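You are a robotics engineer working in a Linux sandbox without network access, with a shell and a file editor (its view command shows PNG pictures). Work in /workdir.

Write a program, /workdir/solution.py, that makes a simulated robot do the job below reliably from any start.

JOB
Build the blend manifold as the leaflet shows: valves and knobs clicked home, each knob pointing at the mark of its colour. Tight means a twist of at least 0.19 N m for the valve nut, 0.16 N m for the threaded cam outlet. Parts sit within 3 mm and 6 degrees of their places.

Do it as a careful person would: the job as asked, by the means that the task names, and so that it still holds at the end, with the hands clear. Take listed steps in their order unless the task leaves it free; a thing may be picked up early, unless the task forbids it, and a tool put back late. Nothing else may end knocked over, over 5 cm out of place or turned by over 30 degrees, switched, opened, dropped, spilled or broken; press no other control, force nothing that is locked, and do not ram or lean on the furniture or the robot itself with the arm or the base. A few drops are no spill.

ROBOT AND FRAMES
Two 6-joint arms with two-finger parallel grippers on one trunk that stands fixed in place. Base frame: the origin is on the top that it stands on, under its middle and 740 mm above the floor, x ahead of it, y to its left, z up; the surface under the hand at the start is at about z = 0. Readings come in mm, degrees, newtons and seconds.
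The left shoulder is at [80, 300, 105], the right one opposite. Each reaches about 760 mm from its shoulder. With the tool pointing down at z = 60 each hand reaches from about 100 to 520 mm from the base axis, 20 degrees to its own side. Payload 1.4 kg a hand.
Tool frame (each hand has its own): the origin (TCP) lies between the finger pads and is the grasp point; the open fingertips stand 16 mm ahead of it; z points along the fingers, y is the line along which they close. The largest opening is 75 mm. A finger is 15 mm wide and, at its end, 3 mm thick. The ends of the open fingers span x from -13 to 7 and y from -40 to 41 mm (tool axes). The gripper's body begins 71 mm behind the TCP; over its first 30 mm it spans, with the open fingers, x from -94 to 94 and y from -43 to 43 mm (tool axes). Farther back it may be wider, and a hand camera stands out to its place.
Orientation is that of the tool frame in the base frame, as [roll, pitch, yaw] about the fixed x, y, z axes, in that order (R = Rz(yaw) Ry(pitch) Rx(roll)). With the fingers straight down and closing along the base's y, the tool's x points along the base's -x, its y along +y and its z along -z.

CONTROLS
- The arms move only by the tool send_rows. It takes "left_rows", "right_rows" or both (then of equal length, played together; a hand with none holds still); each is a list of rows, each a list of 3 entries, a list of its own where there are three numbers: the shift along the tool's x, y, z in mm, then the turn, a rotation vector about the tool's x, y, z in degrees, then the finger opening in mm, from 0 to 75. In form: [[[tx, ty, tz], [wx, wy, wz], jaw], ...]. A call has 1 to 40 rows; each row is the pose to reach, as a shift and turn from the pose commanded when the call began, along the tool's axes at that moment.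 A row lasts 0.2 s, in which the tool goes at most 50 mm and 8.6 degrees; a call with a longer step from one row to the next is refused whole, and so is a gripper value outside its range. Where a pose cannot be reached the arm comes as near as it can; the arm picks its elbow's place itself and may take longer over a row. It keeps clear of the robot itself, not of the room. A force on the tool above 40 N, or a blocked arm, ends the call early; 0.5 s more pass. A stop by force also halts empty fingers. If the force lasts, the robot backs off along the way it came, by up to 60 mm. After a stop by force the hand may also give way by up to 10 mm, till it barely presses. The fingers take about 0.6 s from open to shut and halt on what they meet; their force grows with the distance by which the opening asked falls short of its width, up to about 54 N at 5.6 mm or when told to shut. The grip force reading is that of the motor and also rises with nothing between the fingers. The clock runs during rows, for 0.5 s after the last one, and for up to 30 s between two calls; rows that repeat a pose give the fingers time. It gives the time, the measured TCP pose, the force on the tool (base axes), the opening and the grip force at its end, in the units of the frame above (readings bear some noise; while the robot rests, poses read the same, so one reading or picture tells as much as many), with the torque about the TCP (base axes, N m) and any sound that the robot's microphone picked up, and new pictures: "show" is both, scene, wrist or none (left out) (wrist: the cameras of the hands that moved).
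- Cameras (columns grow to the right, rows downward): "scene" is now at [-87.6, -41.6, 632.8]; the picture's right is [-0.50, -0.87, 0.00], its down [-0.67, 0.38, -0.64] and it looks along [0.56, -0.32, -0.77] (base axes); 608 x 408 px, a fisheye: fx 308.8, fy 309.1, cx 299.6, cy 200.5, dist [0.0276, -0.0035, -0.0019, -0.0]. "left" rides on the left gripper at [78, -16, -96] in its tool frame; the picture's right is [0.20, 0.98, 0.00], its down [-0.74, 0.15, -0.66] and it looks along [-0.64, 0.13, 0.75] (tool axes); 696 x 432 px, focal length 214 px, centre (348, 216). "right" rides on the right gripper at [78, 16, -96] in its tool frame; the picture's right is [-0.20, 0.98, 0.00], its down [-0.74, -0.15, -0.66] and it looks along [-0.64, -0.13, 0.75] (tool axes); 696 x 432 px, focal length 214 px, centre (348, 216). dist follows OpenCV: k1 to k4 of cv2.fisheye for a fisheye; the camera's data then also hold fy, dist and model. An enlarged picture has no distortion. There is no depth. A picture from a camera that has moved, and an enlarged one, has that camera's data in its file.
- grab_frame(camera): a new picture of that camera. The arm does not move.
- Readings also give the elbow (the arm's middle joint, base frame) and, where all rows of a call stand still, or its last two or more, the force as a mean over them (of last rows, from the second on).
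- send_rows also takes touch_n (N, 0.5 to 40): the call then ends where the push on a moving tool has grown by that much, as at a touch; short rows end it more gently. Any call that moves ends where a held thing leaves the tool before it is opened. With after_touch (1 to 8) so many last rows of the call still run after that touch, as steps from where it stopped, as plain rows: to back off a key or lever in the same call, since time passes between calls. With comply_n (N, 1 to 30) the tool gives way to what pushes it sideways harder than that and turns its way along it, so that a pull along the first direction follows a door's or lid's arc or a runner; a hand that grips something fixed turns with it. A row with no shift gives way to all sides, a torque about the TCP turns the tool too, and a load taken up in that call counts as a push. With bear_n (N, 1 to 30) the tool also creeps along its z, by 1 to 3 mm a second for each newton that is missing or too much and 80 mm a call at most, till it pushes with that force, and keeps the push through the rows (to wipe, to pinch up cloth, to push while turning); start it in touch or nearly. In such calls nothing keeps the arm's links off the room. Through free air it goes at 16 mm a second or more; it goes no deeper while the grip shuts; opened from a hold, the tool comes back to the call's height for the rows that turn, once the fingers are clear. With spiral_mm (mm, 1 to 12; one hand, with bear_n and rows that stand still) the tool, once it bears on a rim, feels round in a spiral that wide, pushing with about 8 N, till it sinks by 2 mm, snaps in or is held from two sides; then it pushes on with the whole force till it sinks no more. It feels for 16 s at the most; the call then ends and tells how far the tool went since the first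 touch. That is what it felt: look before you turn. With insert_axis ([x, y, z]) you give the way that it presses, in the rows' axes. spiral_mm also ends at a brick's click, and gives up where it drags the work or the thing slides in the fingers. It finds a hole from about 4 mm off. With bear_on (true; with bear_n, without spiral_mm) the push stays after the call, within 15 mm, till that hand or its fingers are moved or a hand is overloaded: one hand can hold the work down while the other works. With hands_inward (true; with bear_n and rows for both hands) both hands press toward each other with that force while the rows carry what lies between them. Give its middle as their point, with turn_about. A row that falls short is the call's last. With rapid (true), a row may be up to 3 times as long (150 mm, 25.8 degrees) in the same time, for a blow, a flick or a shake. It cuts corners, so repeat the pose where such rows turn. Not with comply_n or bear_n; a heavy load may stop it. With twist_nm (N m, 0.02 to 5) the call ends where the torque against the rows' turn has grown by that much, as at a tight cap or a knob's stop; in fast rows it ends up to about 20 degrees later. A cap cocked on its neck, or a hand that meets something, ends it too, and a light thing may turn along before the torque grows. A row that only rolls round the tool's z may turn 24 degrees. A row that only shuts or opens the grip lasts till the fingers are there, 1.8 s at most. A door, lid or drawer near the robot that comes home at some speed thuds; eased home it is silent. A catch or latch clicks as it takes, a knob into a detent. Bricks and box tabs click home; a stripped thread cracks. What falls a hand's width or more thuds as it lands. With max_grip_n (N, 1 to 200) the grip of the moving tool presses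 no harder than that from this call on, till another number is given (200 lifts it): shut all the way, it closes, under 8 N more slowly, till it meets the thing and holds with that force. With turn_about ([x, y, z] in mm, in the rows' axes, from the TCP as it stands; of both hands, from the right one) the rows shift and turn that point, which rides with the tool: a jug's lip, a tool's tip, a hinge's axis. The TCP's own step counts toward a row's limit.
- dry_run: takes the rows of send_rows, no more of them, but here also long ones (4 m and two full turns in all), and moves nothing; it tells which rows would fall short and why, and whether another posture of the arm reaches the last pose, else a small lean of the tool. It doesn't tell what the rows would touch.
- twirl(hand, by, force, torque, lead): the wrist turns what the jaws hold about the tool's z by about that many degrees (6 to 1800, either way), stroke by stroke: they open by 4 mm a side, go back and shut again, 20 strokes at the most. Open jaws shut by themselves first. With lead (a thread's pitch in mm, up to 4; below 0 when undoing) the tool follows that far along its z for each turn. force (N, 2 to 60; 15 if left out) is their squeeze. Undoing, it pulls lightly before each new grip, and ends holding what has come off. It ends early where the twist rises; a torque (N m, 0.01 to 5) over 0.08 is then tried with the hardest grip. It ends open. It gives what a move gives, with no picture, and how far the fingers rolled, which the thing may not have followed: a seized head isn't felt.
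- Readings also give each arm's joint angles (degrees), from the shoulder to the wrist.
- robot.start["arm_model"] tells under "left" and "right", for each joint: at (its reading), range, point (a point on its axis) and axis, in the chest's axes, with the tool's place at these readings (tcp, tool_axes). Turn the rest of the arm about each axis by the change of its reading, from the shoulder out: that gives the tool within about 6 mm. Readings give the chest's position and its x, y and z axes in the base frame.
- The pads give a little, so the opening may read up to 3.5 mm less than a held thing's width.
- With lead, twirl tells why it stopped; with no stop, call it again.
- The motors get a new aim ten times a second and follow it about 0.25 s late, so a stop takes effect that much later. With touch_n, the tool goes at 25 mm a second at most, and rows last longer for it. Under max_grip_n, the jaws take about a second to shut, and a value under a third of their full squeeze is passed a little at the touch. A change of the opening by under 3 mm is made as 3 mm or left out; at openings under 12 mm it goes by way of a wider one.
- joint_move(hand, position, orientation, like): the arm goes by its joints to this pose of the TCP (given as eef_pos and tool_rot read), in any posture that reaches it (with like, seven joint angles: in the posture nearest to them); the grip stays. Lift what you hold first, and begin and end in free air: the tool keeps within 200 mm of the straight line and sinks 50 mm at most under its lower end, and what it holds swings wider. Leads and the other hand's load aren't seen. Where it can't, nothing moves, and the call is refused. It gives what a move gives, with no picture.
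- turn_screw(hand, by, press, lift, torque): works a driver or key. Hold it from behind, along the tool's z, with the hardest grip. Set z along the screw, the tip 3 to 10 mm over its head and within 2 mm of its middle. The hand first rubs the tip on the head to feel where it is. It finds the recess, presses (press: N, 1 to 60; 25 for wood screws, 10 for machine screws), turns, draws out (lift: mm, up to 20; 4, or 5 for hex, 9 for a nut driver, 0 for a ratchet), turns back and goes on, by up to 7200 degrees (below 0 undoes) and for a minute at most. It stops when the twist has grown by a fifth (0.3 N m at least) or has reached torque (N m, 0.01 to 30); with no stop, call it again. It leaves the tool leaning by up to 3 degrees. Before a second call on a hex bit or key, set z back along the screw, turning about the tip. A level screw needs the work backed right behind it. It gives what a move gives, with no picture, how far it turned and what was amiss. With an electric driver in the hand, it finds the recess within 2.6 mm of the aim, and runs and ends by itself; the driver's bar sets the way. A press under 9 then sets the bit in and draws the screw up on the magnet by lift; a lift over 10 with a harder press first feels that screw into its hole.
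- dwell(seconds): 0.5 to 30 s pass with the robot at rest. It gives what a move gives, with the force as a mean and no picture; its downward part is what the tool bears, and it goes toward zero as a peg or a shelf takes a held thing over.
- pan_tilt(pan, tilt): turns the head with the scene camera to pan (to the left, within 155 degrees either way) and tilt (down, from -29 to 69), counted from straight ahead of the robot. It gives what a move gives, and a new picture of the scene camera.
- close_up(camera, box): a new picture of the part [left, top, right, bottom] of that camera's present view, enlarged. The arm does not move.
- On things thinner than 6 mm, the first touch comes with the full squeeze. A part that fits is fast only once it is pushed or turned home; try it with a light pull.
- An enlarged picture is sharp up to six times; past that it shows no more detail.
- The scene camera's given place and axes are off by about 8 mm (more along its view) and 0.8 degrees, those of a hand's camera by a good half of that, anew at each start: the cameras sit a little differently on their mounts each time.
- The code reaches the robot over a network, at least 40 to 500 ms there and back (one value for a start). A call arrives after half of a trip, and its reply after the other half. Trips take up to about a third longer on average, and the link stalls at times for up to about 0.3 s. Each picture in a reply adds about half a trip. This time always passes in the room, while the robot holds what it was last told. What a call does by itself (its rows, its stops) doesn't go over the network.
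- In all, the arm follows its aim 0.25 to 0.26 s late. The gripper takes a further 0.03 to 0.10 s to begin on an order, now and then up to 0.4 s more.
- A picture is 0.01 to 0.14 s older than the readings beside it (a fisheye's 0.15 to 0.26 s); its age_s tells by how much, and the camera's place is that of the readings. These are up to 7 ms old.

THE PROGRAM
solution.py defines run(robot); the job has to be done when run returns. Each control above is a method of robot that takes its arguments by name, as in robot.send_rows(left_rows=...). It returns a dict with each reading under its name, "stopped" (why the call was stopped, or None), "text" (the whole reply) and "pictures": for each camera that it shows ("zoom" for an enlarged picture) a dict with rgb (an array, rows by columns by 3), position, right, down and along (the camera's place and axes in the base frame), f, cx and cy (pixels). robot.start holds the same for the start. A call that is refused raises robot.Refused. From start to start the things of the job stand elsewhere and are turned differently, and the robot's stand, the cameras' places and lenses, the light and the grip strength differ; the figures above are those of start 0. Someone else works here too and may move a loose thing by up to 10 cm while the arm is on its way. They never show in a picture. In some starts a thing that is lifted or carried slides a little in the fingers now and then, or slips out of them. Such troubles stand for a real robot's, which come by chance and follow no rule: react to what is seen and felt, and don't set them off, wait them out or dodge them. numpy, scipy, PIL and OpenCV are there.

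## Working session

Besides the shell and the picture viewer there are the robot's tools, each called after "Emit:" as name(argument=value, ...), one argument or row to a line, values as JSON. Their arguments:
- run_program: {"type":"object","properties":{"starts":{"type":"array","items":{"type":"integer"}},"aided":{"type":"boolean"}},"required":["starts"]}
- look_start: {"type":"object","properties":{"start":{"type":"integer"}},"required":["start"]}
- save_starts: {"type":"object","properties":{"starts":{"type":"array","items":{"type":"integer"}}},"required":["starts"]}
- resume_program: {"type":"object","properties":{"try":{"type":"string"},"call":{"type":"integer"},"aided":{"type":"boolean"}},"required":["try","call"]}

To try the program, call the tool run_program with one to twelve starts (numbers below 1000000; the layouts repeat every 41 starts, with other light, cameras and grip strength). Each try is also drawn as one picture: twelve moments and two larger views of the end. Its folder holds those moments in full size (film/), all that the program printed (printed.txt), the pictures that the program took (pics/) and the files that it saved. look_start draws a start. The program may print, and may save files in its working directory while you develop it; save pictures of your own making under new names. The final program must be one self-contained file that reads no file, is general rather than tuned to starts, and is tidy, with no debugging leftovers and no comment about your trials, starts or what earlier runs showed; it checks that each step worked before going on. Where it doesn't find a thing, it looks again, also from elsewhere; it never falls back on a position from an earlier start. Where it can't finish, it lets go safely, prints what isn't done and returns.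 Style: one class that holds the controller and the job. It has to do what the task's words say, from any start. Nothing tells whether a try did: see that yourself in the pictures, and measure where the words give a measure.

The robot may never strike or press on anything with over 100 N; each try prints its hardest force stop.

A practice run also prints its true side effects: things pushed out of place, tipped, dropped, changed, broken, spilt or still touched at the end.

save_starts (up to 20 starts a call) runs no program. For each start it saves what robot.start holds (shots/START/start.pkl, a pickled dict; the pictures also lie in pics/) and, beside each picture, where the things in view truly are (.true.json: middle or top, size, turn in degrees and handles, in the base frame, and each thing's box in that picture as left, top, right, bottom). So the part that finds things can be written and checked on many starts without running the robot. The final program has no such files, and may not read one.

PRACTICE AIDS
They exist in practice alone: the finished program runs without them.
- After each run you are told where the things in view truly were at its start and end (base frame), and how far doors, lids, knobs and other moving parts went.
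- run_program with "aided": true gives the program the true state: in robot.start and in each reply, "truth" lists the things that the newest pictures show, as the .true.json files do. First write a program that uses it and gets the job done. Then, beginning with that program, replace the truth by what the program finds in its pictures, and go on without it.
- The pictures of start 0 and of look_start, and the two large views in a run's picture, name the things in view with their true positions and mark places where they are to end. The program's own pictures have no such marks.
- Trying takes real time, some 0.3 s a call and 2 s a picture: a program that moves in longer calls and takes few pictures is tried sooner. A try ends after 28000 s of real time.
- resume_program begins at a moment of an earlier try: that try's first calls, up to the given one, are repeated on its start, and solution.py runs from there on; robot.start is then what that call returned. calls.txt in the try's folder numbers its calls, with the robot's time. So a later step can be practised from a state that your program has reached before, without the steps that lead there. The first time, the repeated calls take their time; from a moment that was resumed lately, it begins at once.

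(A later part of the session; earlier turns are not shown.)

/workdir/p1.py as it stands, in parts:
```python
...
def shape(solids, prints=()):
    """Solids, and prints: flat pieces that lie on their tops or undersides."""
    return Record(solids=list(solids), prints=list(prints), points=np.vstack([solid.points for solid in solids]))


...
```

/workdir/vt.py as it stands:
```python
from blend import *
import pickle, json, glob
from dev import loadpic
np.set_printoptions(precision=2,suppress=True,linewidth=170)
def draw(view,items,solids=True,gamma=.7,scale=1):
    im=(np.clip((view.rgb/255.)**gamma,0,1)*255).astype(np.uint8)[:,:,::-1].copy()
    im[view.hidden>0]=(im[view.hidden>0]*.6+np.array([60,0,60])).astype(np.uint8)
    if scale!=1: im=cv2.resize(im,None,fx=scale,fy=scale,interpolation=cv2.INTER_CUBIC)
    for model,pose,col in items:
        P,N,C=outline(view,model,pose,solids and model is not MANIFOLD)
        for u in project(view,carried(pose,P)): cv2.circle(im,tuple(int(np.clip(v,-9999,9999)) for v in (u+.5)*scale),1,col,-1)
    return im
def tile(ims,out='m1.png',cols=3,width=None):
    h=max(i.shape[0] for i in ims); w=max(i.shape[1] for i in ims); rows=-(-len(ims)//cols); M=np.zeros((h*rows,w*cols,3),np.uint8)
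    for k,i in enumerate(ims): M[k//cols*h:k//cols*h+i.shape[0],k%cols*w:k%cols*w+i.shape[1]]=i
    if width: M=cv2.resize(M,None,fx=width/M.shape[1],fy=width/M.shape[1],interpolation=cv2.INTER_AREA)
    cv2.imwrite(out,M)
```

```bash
            overview = self.look_from_head(place, 380)
            off_table = ~silhouette(overview, [table_outline([overview])], np.eye(4), 0)
            self.manifold = find_grey(overview, overview.hidden | off_table, MANIFOLD, BLOCK_TOP)
            if self.manifold is not None and self.sight_manifold(self.look_from_head(self.manifold[:3, 3], 170)):
                return overview
        raise Setback("the manifold is not to be seen")

    def prepare(self):
        for hand in HANDS:
            self.tuck(hand)
        overview = self.find_manifold()
        self.find_furniture(overview, table_outline([overview]))
        for hand in HANDS[::-1]:
            self.calibrate_arm(hand)
        self.park("left")
        views = [self.look_from_head(place) for place in SURVEY]
        self.table = table_outline(views)
        self.find_furniture(overview, self.table)
        for view in views:
            self.observe(view)
E
python - <<'E'
s=open('/workdir/p1.py').read()
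s=s.replace('''def joint_path(hand, stations):
    """Joint angles that lead through the stations in steps that one row can take."""''','''def joint_path(hand, stations, pace=(38, 7.5)):
    """Joint angles that lead through the stations; the tool goes and turns by no more than pace in a step."""''').replace("(steps / (38, 7.5))","(steps / pace)")
open('/workdir/p1.py','w').write(s)
E
cat > devrun.py <<'E'
"""dev-only tracing wrapper round blend.py"""
import blend, numpy as np, cv2, time, pickle, traceback, os, functools
from blend import *
np.set_printoptions(precision=1,suppress=True,linewidth=200)
class G: f=None; b=None; n=0; calls=0; depth=0; truth={}; t0=time.time(); fits=[]
def log(*a): print(f'{G.calls:4d}','  '*G.depth,*a,file=G.f,flush=True)
def P(T): return f'{T[:3,3].round(1)} t{tilt_of(T):.0f} h{heading_of(T[:3,2]) if 8<tilt_of(T)<172 else heading_of(T[:3,0]):.0f}'
def brief(x):
    if isinstance(x,np.ndarray): return P(x) if x.shape==(4,4) else str(x.round(1)) if x.size<8 else f'<{x.shape}>'
    if isinstance(x,Record): return '{'+' '.join(f'{k}={brief(v)}' for k,v in vars(x).items() if k in('kind','pose','hand','y','jaw','is_final','cost','tool','goal','name','hold'))+'}'
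    if isinstance(x,float): return f'{x:.2f}'
    if isinstance(x,(list,tuple)): return '['+' '.join(map(brief,x[:4]))+']'
    return str(x)[:160]
def overlay(view,hidden,model,poses,solids,name):
    im=(np.clip((view.rgb/255.)**.7,0,1)*255).astype(np.uint8)[:,:,::-1].copy(); im[hidden]=(im[hidden]*.7+np.array([50,0,50])).astype(np.uint8)
    for pose,col in zip(poses,((255,200,0),(0,0,255))):
        for u in project(view,carried(pose,outline(view,model,pose,solids)[0])): cv2.circle(im,tuple(int(np.clip(v+.5,-9999,9999)) for v in u),1,col,-1)
    cv2.putText(im,name,(4,16),0,.55,(0,255,255),1); cv2.imwrite(f'fits/{name.split()[0]}.jpg',im)
QUIET={'call','read_joints','true_joints','joints_to_ask','joints','tool','push','is_holding','send','run_joints','run_line','asked','obstacles','camera_pose','look','zoom','look_from_head','covered','clutter','level_at','viewpoints','doubt','sight','calibrate','take_turn','tool_costs','grip_costs','seat_pose','glide','shift','stages','__init__','held_pose','travel','ease','park','tuck','set_jaw'}
def trace(name,fn):
    @functools.wraps(fn)
    def w(s,*a,**k):
        log(name,*map(brief,a)); G.depth+=1
        try: r=fn(s,*a,**k)
        except Setback as e:
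            if not getattr(e,'told',0): log('SETBACK',e); e.told=1
            raise
        finally: G.depth-=1
        if r is not None: log(' ->',brief(r))
        if name in('observe',): log('   loose',' '.join(f'{p.kind}{p.pose[:3,3].round().astype(int)}' for p in s.loose).replace('  ',' '))
        if name in('calibrate_arm',): log('   man',P(s.manifold),*[f'\n        {c} {np.array2string(s.errors[c],precision=2)}' for c in CAMERAS])
        return r
    return w
def install():
    if getattr(blend,'_traced',0): return
    blend._traced=1; B=ManifoldBuilder
    for n,fn in list(vars(B).items()):
        if callable(fn) and n not in QUIET: setattr(B,n,trace(n,fn))
    call=B.call
    def c(s,control,**k):
        G.calls+=1; r=call(s,control,**k)
        for t in r.get('truth') or []: G.truth[t['name'],tuple(t['centre'])]=t
        if control=='send_rows':
            h='left' if 'left_rows' in k else 'right'; T=s.tool(h); known=('time_s','left_','right_','chest','head pan','left joints','right joints','truth','stopped')
            ex=[l[:90] for l in r['text'].split('\n') if l and not l.startswith(known)]
            log('.',h[0],len(k[h+'_rows']),{a:b for a,b in k.items() if 'rows' not in a} or '',T[:3,3].round(1),f't{180-tilt_of(T):.0f} r{s.read_joints(h)[5]:.0f}','F',r[h+'_contact_force'],'Tz',r[h+'_torque'][2],'w',r[h+'_width'],(r['stopped'] or '')[:70],ex or '')
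        if G.save and control=='send_rows': pickle.dump({k:v for k,v in vars(s).items() if k not in('robot','lens','reading')},open(f'state/{G.calls}.pkl','wb')) if G.save(s) else None
        return r
    B.call=c
    fe=blend.fit_edges
    def f(view,hidden,model,pose,spread,reach=3,with_solids=True,pivot=None):
        r=fe(view,hidden,model,pose,spread,reach,with_solids,pivot)
        import sys; who=sys._getframe(1); fr=who.f_code.co_name
        if fr=='match_part' and not who.f_locals['closely']: return r
        G.n+=1; kind=[k for k,m in PARTS.items() if m is model] or ['man' if model is MANIFOLD else 'other']
        name=f'{G.calls:04d}_{G.n}_{kind[0]} {fr} s{r.support:.2f}'; overlay(view,hidden,model,(pose,r.pose),with_solids,name)
        log('fit',name,'n',r.hits,P(r.pose),'d',(r.pose[:3,3]-pose[:3,3]).round(1),offset(inverse(pose)@r.pose)[3:].round(1)); return r
    blend.fit_edges=f
def start(robot):
    G.f=open('log.txt','w'); G.calls=G.n=G.depth=0; G.truth={}; G.save=None; G.t0=time.time(); os.makedirs('fits',exist_ok=True); install()
    G.b=ManifoldBuilder(robot); return G.b
def save(b,name): pickle.dump({k:v for k,v in vars(b).items() if k not in('robot','reading')},open(name,'wb'))
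def load(b,name): vars(b).update(pickle.load(open(name,'rb')))
E
sh build.sh; cat > solution.py <<'E'
import sys; sys.path.insert(0,'/workdir')
from devrun import *
def run(robot):
    b=start(robot)
    try: b.prepare(); save(b,'prepared.pkl'); log('real',time.time()-G.t0,'board',P(b.board),'leaflet',P(b.leaflet@frame((96,0,0))))
    except Exception: log(traceback.format_exc())
E
python -c "import devrun"
```

```text
(no output)
```

Emit:
run_program(
  starts=[0],
)

```text
start 0: the program ran to its end; ended at 117 s after 58 calls; force stops 0; side effects: none; picture: runs/027_start0/film.png
truly, at the start (base frame, mm): check ball middle [476.0, 63.0, 8.0], turned -139.0 degrees; metering valve middle [304.0, 201.0, 14.0], turned 130.0 degrees; valve nut middle [337.0, -437.0, 9.0], turned 37.0 degrees; blue knob middle [281.0, -708.0, 10.0], turned 76.0 degrees; metering valve middle [411.0, 132.0, 14.0], turned -174.0 degrees; valve nut middle [423.0, -329.0, 9.0], turned 15.0 degrees; yellow knob middle [194.0, -427.0, 10.0], turned 56.0 degrees; metering valve middle [301.0, 74.0, 23.0], turned -61.0 degrees; valve nut middle [242.0, -505.0, 9.0], turned -99.0 degrees; green knob middle [340.0, -527.0, 10.0], turned 165.0 degrees; threaded cam outlet middle [391.0, 203.0, 14.0], turned 97.0 degrees; manifold parts board middle [253.0, 111.0, 9.0], turned -95.0 degrees; leaflet middle [581.0, -203.0, 133.0], turned -90.0 degrees
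truly, at the end (base frame, mm): check ball middle [476.0, 63.0, 8.0], turned -139.0 degrees; metering valve middle [304.0, 201.0, 14.0], turned 130.0 degrees; valve nut middle [337.0, -437.0, 9.0], turned 37.0 degrees; blue knob middle [281.0, -708.0, 10.0], turned 76.0 degrees; metering valve middle [411.0, 132.0, 14.0], turned -174.0 degrees; valve nut middle [423.0, -329.0, 9.0], turned 15.0 degrees; yellow knob middle [194.0, -427.0, 10.0], turned 56.0 degrees; metering valve middle [301.0, 74.0, 23.0], turned -61.0 degrees; valve nut middle [242.0, -505.0, 9.0], turned -99.0 degrees; green knob middle [340.0, -527.0, 10.0], turned 165.0 degrees; threaded cam outlet middle [391.0, 203.0, 14.0], turned 97.0 degrees; manifold parts board middle [253.0, 111.0, 9.0], turned -95.0 degrees; leaflet middle [581.0, -203.0, 133.0], turned -90.0 degrees
```

```bash
cd /workdir && grep -v '^ *[0-9]* *\. \|sight_manifold \|-> True' runs/027_start0/log.txt | cut -c1-330 | sed 's/  */ /g'
```

```text
 0 prepare
 2 find_manifold
 6 -> {name=scene}
 6 find_furniture {name=scene} {}
 8 fit 0008_2_other find_furniture s0.29 n 170 [256.9 106.6 -0.1] t0 h-5 d [ 3.5 -0.1 -0.1] [0. 0. 0.1]
 8 fit 0008_3_other find_furniture s0.28 n 173 [256.9 106.9 -0.1] t0 h175 d [ 3.5 0.3 -0.1] [ 0. -0. -0.]
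 8 calibrate_arm right
 9 sight_fingers right 40
 11 fit 0011_4_other sight_fingers s0.86 n 62 [ 207.3 -481.2 204.5] t165 h-51 d [-3.2 -3.2 2.4] [ 0.3 -0.1 -0. ]
 11 sight_fingers right 75
 13 fit 0013_5_other sight_fingers s0.86 n 75 [ 210.3 -478.1 201.5] t165 h-51 d [ 0.7 -0.2 -0.9] [ 0.2 0.1 -0.1]
 17 -> False
 23 -> False
 31 -> False
 31 man [ 300.6 -202.5 0. ] t0 h0 
 left [ 0. 0. -0. -0. -0. -0. 0. -0. 0. 0. 0. 0. -0. 0. 0. -0. 0. -0.] 
 right [ 3.53 -3.39 -0.06 -0.58 0.33 0.26 0.21 -1.21 -0.36 -0.06 -0.04 1.5 -0. 0.18 -0.03 -0.06 0.11 0. ] 
 scene [ 0.87 -1.95 -2.49 0.1 -0.45 0.35 0. -0. -0. 0. -0. -0. 0. -0. 0. -0. 0. 0. ]
 31 calibrate_arm left
 35 sight_fingers left 40
 37 fit 0037_15_other sight_fingers s0.82 n 72 [215.6 478.2 200.9] t165 h51 d [ 4.2 -1.5 -1.5] [-0. -0. 0.1]
 37 sight_fingers left 75
 39 fit 0039_16_other sight_fingers s0.67 n 59 [212.2 482.5 199.9] t165 h51 d [ 0.8 2.9 -2.5] [-0.1 0. 0.2]
 42 -> False
 44 -> False
 48 -> False
 50 -> False
 52 -> False
 58 SETBACK the left camera does not make out the manifold
 58 Traceback (most recent call last):
 File "solution.py", line 5, in run
 try: b.prepare(); save(b,'prepared.pkl'); log('real',time.time()-G.t0,'board',P(b.board),'leaflet',P(b.leaflet@frame((96,0,0))))
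 ~~~~~~~~~^^
 File "/workdir/devrun.py", line 24, in w
 try: r=fn(s,*a,**k)
 ~~^^^^^^^^^^
 File "/workdir/blend.py", line 1146, in prepare
 self.calibrate_arm(hand)
 ~~~~~~~~~~~~~~~~~~^^^^^^
 File "/workdir/devrun.py", line 24, in w
 try: r=fn(s,*a,**k)
 ~~^^^^^^^^^^
 File "/workdir/blend.py", line 1113, in calibrate_arm
 raise Setback(f"the {hand} camera does not make out the manifold")
blend.Setback: the left camera does not make out the manifold
```

```bash
cd /workdir && grep 'fit.*_man' runs/027_start0/log.txt | cut -c1-330 | sed 's/  */ /g' | cut -d' ' -f4,6-; cat > show.py <<'E'
import sys,glob,cv2
from vt import tile
d=glob.glob(f'runs/{sys.argv[1]}*')[0]; cols=int(sys.argv[2]); F=[]
for p in sys.argv[3:]: F+=sorted(glob.glob(f'{d}/fits/{p}*'),key=lambda f:[int(x) for x in f.split('/')[-1].split('_')[:2]]) or sorted(glob.glob(f'{d}/pics/{p}*.png'))
print([f.split('/')[-1] for f in F])
tile([(lambda i:cv2.resize(i,(int(i.shape[1]*432/i.shape[0]),432)))(cv2.imread(f)) for f in F],cols=cols,width=min(2000,cols*600))
E
python show.py 027 4 0011 0013 0039 0008_2 0017 0023 0025 0031 0042 0044 0048 0050
```

```text
0006_1_man s0.91 n 408 [ 297.3 -206.7 -4. ] t1 h0 d [ 1.8 -1. -4. ] [-0.5 0.3 0.4]
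0015_6_man s0.80 n 132 [ 296.7 -208.7 0.3] t1 h1 d [0.7 5.4 0.3] [0.5 0.9 0.9]
0017_7_man s0.71 n 61 [ 303.2 -201.2 -0.9] t1 h1 d [-0.3 -1.3 -0.9] [ 0. -1. 0.3]
0019_8_man s0.91 n 146 [ 300.6 -202.6 -1.1] t1 h1 d [ 0.5 -4.9 -1.1] [-0.7 0.6 0.5]
0021_9_man s0.85 n 129 [ 302.1 -199.2 0.1] t1 h0 d [-2.4 -5.9 0.1] [ 0.6 0.1 -0.2]
0023_10_man s0.84 n 97 [ 297.8 -196.3 -1.4] t2 h1 d [-3.9 0.1 -1.4] [1. 1.7 0.2]
0025_11_man s0.85 n 141 [ 300.2 -196.5 0.3] t1 h1 d [0.6 1.2 0.3] [1. 0.3 0.5]
0027_12_man s0.79 n 165 [ 300.3 -199.9 -0.5] t1 h1 d [ 2.4 1.4 -0.5] [1. 0.1 0.1]
0029_13_man s0.87 n 141 [ 300.2 -201.1 -0.5] t1 h1 d [-0.4 1.8 -0.5] [0.4 0.5 0.2]
0031_14_man s0.00 n 0 [ 301.4 -205.9 0. ] t0 h0 d [0. 0. 0.] [ 0. 0. -0.]
0042_17_man s0.42 n 61 [ 288.4 -209.9 -4.9] t2 h-2 d [ 9.4 3.3 -4.9] [1.2 1.2 3.1]
0044_18_man s0.68 n 92 [ 289.7 -208.3 1.3] t1 h-0 d [10.9 3.3 1.3] [-0.6 1.4 4.1]
0046_19_man s0.56 n 123 [ 290.2 -205.7 -3.1] t2 h-0 d [ 0.5 -4.2 -3.1] [-0.4 1.8 -0.7]
0048_20_man s0.00 n 0 [ 273.3 -228. 0. ] t0 h0 d [0. 0. 0.] [0. 0. 0.]
0050_21_man s0.54 n 123 [ 300.5 -202.2 -2.6] t1 h-0 d [ 1.1 -2.6 -2.6] [ 0. -0.6 -0.7]
0052_22_man s0.94 n 101 [ 295.9 -206.9 2.8] t1 h-1 d [-0.6 5.4 2.8] [-0.6 0.4 -0.9]
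0054_23_man s0.87 n 164 [ 301.6 -211.1 5.5] t1 h0 d [-8.3 9.3 5.5] [-1.5 -0. -0.4]
0056_24_man s0.87 n 187 [ 299.1 -201.9 -0.7] t0 h1 d [-1.5 0.6 -0.7] [ 0.2 -0.3 0.5]
0058_25_man s0.92 n 154 [ 296.9 -202.8 0.4] t0 h0 d [-3.3 -1.3 0.4] [ 0. 0.2 -0.2]
['0011_4_other.jpg', '0013_5_other.jpg', '0039_16_other.jpg', '0008_2_other.jpg', '0017_7_man.jpg', '0023_10_man.jpg', '0025_11_man.jpg', '0031_14_man.jpg', '0042_17_man.jpg', '0044_18_man.jpg', '0048_20_man.jpg', '0050_21_man.jpg']
```

View /workdir/m1.png

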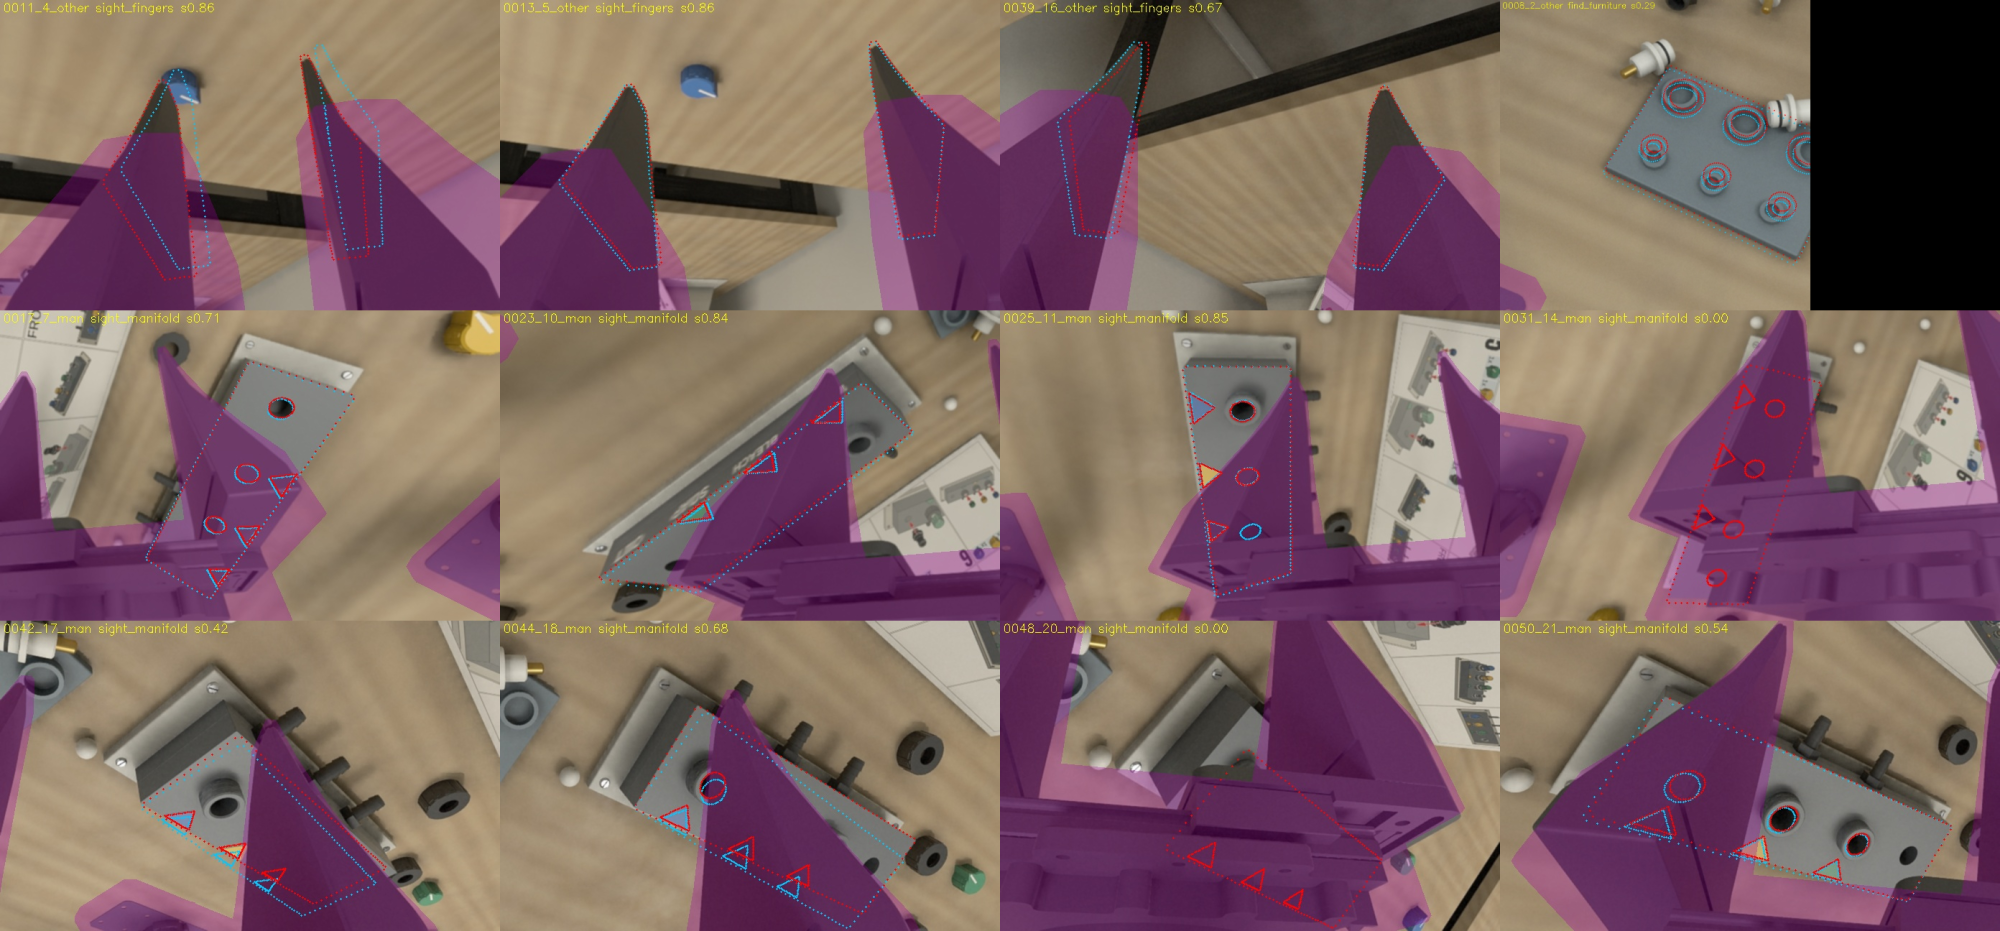

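```bash
cd /workdir && ls && wc -l p[0-9].py && cat p1.py
```

```text
D.npy
__pycache__
blend.py
build.sh
cal.pkl
cal2.pkl
dev.py
devrun.py
m1.png
m2.png
mech.py
mont.py
p1.py
p1_old.py.txt
p2.py
p3.py
p4.py
p5.py
parts.pkl
pics
runs
shots
show.py
solution.py
start0
t1.py
t10.py
t11.py
t12.py
t13.py
t14.py
t15.py
t16.py
t17.py
t18.py
t19.py
t2.py
t20.py
t21.py
t3.py
t4.py
t5.py
t6.py
t7.py
t8.py
t9.py
vt.py
  305 p1.py
  203 p2.py
  121 p3.py
  107 p4.py
  416 p5.py
 1152 total
"""Builds the blend manifold: check balls, valves, nuts, knobs and the outlet.

Lengths are in mm, angles in degrees, poses are 4 x 4 matrices in the base frame.
Things are found by fitting their shapes to pictures. The arms are calibrated on the manifold.
"""
from functools import lru_cache
from types import SimpleNamespace as Record

import cv2
import numpy as np
from scipy.optimize import least_squares
from scipy.spatial import ConvexHull
from scipy.spatial.transform import Rotation

# ---------------------------------------------------------------- geometry

UP = np.array([0.0, 0.0, 1.0])


def frame(place=(0, 0, 0), turn=(0, 0, 0)):
    """The pose with this origin and rotation vector."""
    pose = np.eye(4)
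    pose[:3, :3] = cv2.Rodrigues(np.radians(np.array(turn, float)))[0]
    pose[:3, 3] = place
    return pose


def turned(axis, angles):
    """Turns about the axis "x", "y" or "z", for one angle or a stack of them."""
    first, second = {"x": (1, 2), "y": (2, 0), "z": (0, 1)}[axis]
    poses = np.tile(np.eye(4), np.shape(angles) + (1, 1))
    poses[..., first, first] = poses[..., second, second] = np.cos(np.radians(angles))
    poses[..., second, first] = np.sin(np.radians(angles))
    poses[..., first, second] = -poses[..., second, first]
    return poses


def inverse(pose):
    return np.linalg.inv(pose)


def offset(pose):
    """Origin and rotation vector of a pose, as six numbers."""
    return np.concatenate([pose[..., :3, 3], Rotation.from_matrix(pose[..., :3, :3]).as_rotvec(degrees=True)], -1)


def carried(pose, points):
    """Points of the pose's own frame, given in the frame that it stands in."""
    origin = pose[..., :3, 3] if np.ndim(points) == 1 else pose[..., None, :3, 3]
    return np.asarray(points, float) @ np.swapaxes(pose[..., :3, :3], -1, -2) + origin


def shifted(pose, shift):
    result = pose.copy()
    result[..., :3, 3] += shift
    return result


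def nudged(pose, step):
    """The pose after a shift and a turn about its own origin, both along the base axes."""
    result = frame(turn=step[3:]) @ pose
    result[:3, 3] = pose[:3, 3] + step[:3]
    return result


def posed(place, heading=0, tilt=0):
    """Pose of a thing whose z leans by tilt toward heading."""
    return frame(place) @ turned("z", heading) @ turned("y", tilt)


def tilt_of(pose):
    return np.degrees(np.arccos(np.clip(pose[..., 2, 2], -1, 1)))


def heading_of(vector):
    return np.degrees(np.arctan2(vector[1], vector[0]))


def wrapped(angle):
    return (angle + 180) % 360 - 180


def distance(a, b):
    return float(np.linalg.norm(np.asarray(a) - b))


# ---------------------------------------------------------------- shapes

def circle(radius, z, centre=(0, 0), count=32):
    angle = np.arange(count) * 2 * np.pi / count
    return np.c_[centre[0] + radius * np.cos(angle), centre[1] + radius * np.sin(angle), np.full(count, float(z))]


def piece(colour, points):
    """The convex hull of these points, in one colour."""
    return Record(colour=colour, points=np.array(points, float))


def lathe(colour, *profile, centre=(0, 0), count=32):
    """A convex solid of revolution from (radius, z) pairs."""
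    return piece(colour, np.vstack([circle(radius, z, centre, count) for radius, z in profile]))


def prism(colour, corners, zs):
    return piece(colour, [(x, y, z) for x, y in corners for z in zs])


def block(colour, xs, ys, zs):
    return prism(colour, [(x, y) for x in xs for y in ys], zs)


def shape(solids, prints=()):
    """Solids, and prints: flat pieces that lie on their tops or undersides."""
    return Record(solids=list(solids), prints=list(prints), points=np.vstack([solid.points for solid in solids]))


def skin(solids, spacing):
    """Points spread over the edges of these solids."""
    points = []
    for solid in solids:
        for triangle in solid.points[ConvexHull(solid.points).simplices]:
            for start, end in zip(triangle, np.roll(triangle, 1, 0)):
                points.append(np.linspace(start, end, int(distance(start, end) / spacing) + 2))
    points = np.vstack(points)
    return points[np.unique(np.round(points / spacing), axis=0, return_index=True)[1]]


def knob_shape(colour):
    return shape([lathe(colour, (15.3, -9.5), (15.3, 8.5), (14.3, 9.5)),
                  prism(colour, [(24.5, 0), (11, 7), (11, -7)], (-9.5, 9.5))],
                 [block("any", (2, 20), (-1.2, 1.2), (9.7,)), lathe("any", (4.2, -9.5))])


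COLOURS = ("blue", "yellow", "green")
LATITUDES = np.radians(np.arange(-84, 85, 12))
PARTS = {
    "ball": shape([lathe("white", *zip(8 * np.cos(LATITUDES), 8 * np.sin(LATITUDES)))]),
    "valve": shape([lathe("white", (8.7, -22.5), (9.9, -21.3), (9.9, -8.5)),
                    lathe("white", (14, -8.5), (14, -4.7)),
                    lathe("white", (8.7, -4.7), (8.7, 9.5), (7.7, 10.5)),
                    lathe("brass", (3.9, 10.5), (3.9, 21.5), (3, 22.5))]),
    "nut": shape([lathe("black", (20.7, -9), (20.7, 8.3), (19.8, 9))], [lathe("any", (9.2, 9)), lathe("any", (15.5, -9))]),
    "outlet": shape([lathe("black", (8.8, -25), (10, -23.5), (10, -12.5)),
                     lathe("black", (15.8, -12.5), (15.8, -2)),
                     lathe("black", (11.8, -2), (11.8, 7)),
                     lathe("black", (9.5, 7), (9.5, 17)),
                     lathe("black", (11.8, 17), (11.8, 23.5), (10.5, 25))]),
    **{colour: knob_shape(colour) for colour in COLOURS},
}

# How a part can rest on a level top: the tilt of its axis and the height of its middle.
RESTS = {"ball": ((0, 8),), "valve": ((90, 14), (0, 22.5), (110, 11.5), (72, 12)), "outlet": ((96, 14), (0, 25)),
         "nut": ((0, 9),), **{colour: ((0, 9.5),) for colour in COLOURS}}
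TUMBLED = {"nut": ((90, 20.7), (180, 9)), **{colour: ((90, 15.3), (180, 9.5)) for colour in COLOURS}}
KINDS_OF_COLOUR = {"white": ("ball", "valve"), "black": ("nut", "outlet"), **{colour: (colour,) for colour in COLOURS}}

# The manifold's frame lies on the table; x points away from the marks, y toward the blue bore.
BLOCK_TOP, BOSS_TOP = 46.0, 61.5
BORES = (112.5, 37.5, -37.5)
OUTLET_HOLE = -110.2
MANIFOLD = shape(
    [block("white", (-56, 56), (-168, 178), (0, 5)), block("grey", (-45.1, 45.1), (-142.9, 152.3), (4, BLOCK_TOP))]
    + [lathe("grey", (15.5, BLOCK_TOP), (15.5, BOSS_TOP), centre=(0, y)) for y in BORES]
    + [block("black", (45, 78), (y - 7, y + 7), (18, 34)) for y in BORES],
    [block("grey", (-45.1, 45.1), (-142.9, 152.3), (BLOCK_TOP,))]
    + [prism(colour, [(-24.5, y), (-42.9, y + 15.4), (-42.9, y - 15.4)], (BLOCK_TOP,))
       for colour, y in zip(COLOURS, BORES)]
    + [lathe("hole", (10.37, BOSS_TOP - 1.7), centre=(0, y)) for y in BORES]
    + [lathe("hole", (10.26, BLOCK_TOP), centre=(0, OUTLET_HOLE))])
# Where each part goes, in the leaflet's order: its kind and its place along the manifold.
STEPS = ([(kind, y) for kind in ("ball", "valve", "nut") for y in BORES]
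         + list(zip(COLOURS, BORES)) + [("outlet", OUTLET_HOLE)])
# Heights of a part's middle on the manifold: clear above its seat, set on it, and home.
HEIGHTS = {"ball": (80, 69.5, 34), "valve": (93, 81.5, 70), "nut": (108, 66, 60), "outlet": (80, 64, 59),
           **{colour: (109, 90, 88) for colour in COLOURS}}
PITCH, TIGHT = 2.0, 0.42

BOARD_TOP = 9.0
SOCKETS = [((x, y), outer, inner) for x, outer, inner in ((26, 16, 11), (-24, 10, 5.5)) for y in (-52, 0, 52)]
BOARD = shape([block("grey", (-52, 52), (-78, 78), (0, BOARD_TOP))]
              + [lathe("grey", (outer, BOARD_TOP), (outer, 17), centre=centre) for centre, outer, _ in SOCKETS],
              [lathe("any", (radius, 17), centre=centre) for centre, *radii in SOCKETS for radius in radii])
# The leaflet's frame lies under the middle of its front edge; x points to its back.
LEAFLET = shape([piece("white", [(x, y, z) for x, z in ((0, 0), (132, 265), (193, 0)) for y in (-210, 210)])],
                [block("wood", (-45, 0), (-230, 230), (0,))])

# ---------------------------------------------------------------- the robot

HANDS = ("left", "right")
SIDE = {"left": -1, "right": 1}
SHOULDER = {"left": np.array([60.0, 300.0, 105.0]), "right": np.array([60.0, -300.0, 105.0])}
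JOINT_RANGE = np.array([[-148, 173], [-88, 118], [2, 175], [-88, 88], [20, 160], [-118, 118]], float)
LINKS = np.array([[0, 0, 0], [20, 0, 0], [0, 0, 264], [-60, 0, 245], [0, 0, 73.9], [0, 0, 0], [44.1, 0, 166.3]])
LINK_MASS = (1.3, 1.0, 0.45, 0.4, 0.55)
SAG = np.array([0, 0.08, 0.1, 0.4, -0.3, 0])
TUCKED = np.array([0, -10, 95, 80, 90, 0.0])
PARKED = np.array([-140, 35, 45, 80, 90, 0.0])
DOWNWARD = np.diag([-1.0, 1, -1, 1])

# A finger's sections in the tool frame: z, the x of its slanted side, and its thickness.
FINGER = ((16, -5.5, 2), (0, -18, 4.5), (-22, -38, 10), (-39, -59, 17), (-52, -90, 24), (-69, -94, 24))
PALM = [block("black", (-94, 7), (-43, 43), (-88, -69)), block("black", (-92, -70), (-15, 15), (-108, -88)),
        lathe("black", (30, -145), (30, -88), centre=(-44, 0), count=8)]
LINK_SOLIDS = (
    [lathe("black", (40, -105), (44, -40), (44, 30), count=8)],
    [block("white", (-33, 33), (-36, 36), (-33, 297))],
    [block("black", (-92, 36), (-42, 42), (-36, 70)), block("white", (-92, -28), (-32, 32), (70, 275))],
    [block("black", (-45, 45), (-35, 35), (-30, 105))],
    [block("black", (-60, 45), (-33, 33), (-33, 33))])
STAND = [lathe("black", (54, 0), (54, 46)), lathe("black", (36, 46), (36, 100)),
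         piece("black", np.vstack([circle(25, 100, (-15, 0)), circle(25, 480, (-135, 0))])),
         *(block("black", (22, 98), (y - 101, y + 101), (0, 5)) for y in (-300, 300))]


def fingers(jaw):
    return [piece("black", [(x, side * (jaw / 2 + y), z) for z, slant, thickness in sections
                            for x in (slant, 6.5) for y in (0, thickness)])
            for sections in zip(FINGER, FINGER[1:]) for side in (-1, 1)]


def camera_solids(hand):
    middle = 16 * SIDE[hand]
    return [piece("black", [(x, middle + y, z) for x, z in ((80, -127), (100, -108), (85, -91), (64, -108))
                            for y in (-17, 17)]),
            block("black", (-17, 80), (-8, 8) + np.array(middle / 2), (-131, -112))]


@lru_cache(maxsize=None)
def hand_points(hand, jaw):
    """Points on the gripper in the tool frame, and the room that each of them should keep."""
    points = np.vstack([skin(fingers(jaw)[:2], 5), skin(fingers(jaw)[2:], 14), skin(PALM + camera_solids(hand), 22)])
    return points, np.clip((16 - points[:, 2]) / 10, 0, 9)


FOREARM_POINTS = {2: skin([block("white", (-92, -28), (-32, 32), (150, 275))], 45),
                  3: skin(LINK_SOLIDS[3], 45), 4: skin(LINK_SOLIDS[4], 45)}
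PART_POINTS = {kind: skin(model.solids, 8) for kind, model in PARTS.items()}


def link_frames(hand, joints):
    """Poses of the six links and of the tool, for one set of joint angles or a stack of them."""
    angles = np.moveaxis(np.asarray(joints, float), -1, 0)
    side = SIDE[hand]
    turns = (turned("z", side * angles[0]), *turned("y", angles[1:4]),
             turned("x", side * (angles[4] - 90)), turned("z", side * angles[5]), np.eye(4))
    pose, frames = frame(SHOULDER[hand]), []
    for link, turn in zip(LINKS, turns):
        pose = pose @ shifted(turn, link)
        frames.append(pose)
    return frames


def tool_pose(hand, joints):
    return link_frames(hand, joints)[-1]


def joints_for(hand, poses):
    """Joint angles for one tool pose or a stack of them; NaN where the arm is too short."""
    side, axes = SIDE[hand], poses[..., :3, :3]
    wrist = poses[..., :3, 3] - axes @ LINKS[6] - SHOULDER[hand]
    swing = np.arctan2(wrist[..., 1], wrist[..., 0])
    cos, sin = np.cos(swing)[..., None], np.sin(swing)[..., None]
    ahead = cos * axes[..., 0, :] + sin * axes[..., 1, :]
    across = cos * axes[..., 1, :] - sin * axes[..., 0, :]
    pitch = np.arctan2(ahead[..., 2], axes[..., 2, 2]) % (2 * np.pi)
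    x = np.hypot(wrist[..., 0], wrist[..., 1]) - LINKS[1, 0] - LINKS[4, 2] * np.sin(pitch)
    z = wrist[..., 2] - LINKS[4, 2] * np.cos(pitch)
    upper, fore = LINKS[2, 2], np.linalg.norm(LINKS[3])
    with np.errstate(invalid="ignore"):
        bend = np.arccos((x * x + z * z - upper ** 2 - fore ** 2) / (2 * upper * fore))
    shoulder = np.arctan2(x, z) - np.arctan2(fore * np.sin(bend), upper + fore * np.cos(bend))
    elbow = bend + np.arctan2(-LINKS[3, 0], LINKS[3, 2])
    return np.degrees(np.stack([side * swing, shoulder, elbow, pitch - shoulder - elbow,
                                np.pi / 2 - side * np.arcsin(np.clip(across[..., 2], -1, 1)),
                                side * np.arctan2(across[..., 0], across[..., 1])], -1))


def joint_room(joints):
    """Degrees left to the nearest joint stop; a nearly straight elbow counts as one."""
    room = np.minimum(joints - JOINT_RANGE[:, 0], JOINT_RANGE[:, 1] - joints).min(-1)
    return np.nan_to_num(np.minimum(room, (joints[..., 2] - 22) / 2), nan=-99)


def weight_torque(hand, joints):
    """Torque of the arm's own weight about each joint, in N m."""
    frames = link_frames(hand, np.nan_to_num(joints))
    origins = [pose[..., :3, 3] for pose in frames]
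    forward = frames[5][..., :3, 2]
    centres = [(origins[n] + origins[n + 1]) / 2 for n in (1, 2, 3)] + [origins[4] + n * forward for n in (20, 75)]
    torque = np.zeros(np.shape(joints))
    for joint in range(1, 5):
        axis = frames[joint][..., :3, 1] if joint < 4 else SIDE[hand] * frames[joint][..., :3, 0]
        lever = sum(mass * (centre - origins[joint]) for mass, centre in zip(LINK_MASS[joint - 1:], centres[joint - 1:]))
        torque[..., joint] = 9.81e-3 * np.cross(axis, -lever)[..., 2]
    return torque


def joint_path(hand, stations, pace=(38, 7.5)):
    """Joint angles that lead through the stations; the tool goes and turns by no more than pace in a step."""
    path = []
    for start, end in zip(stations, stations[1:]):
        poses = tool_pose(hand, np.linspace(start, end, 9))
        steps = np.linalg.norm(offset(inverse(poses[:-1]) @ poses[1:]).reshape(-1, 2, 3), axis=2)
        path.append(np.linspace(start, end, int(8 * (steps / pace).max()) + 2)[1:])
    return np.vstack(path)
```

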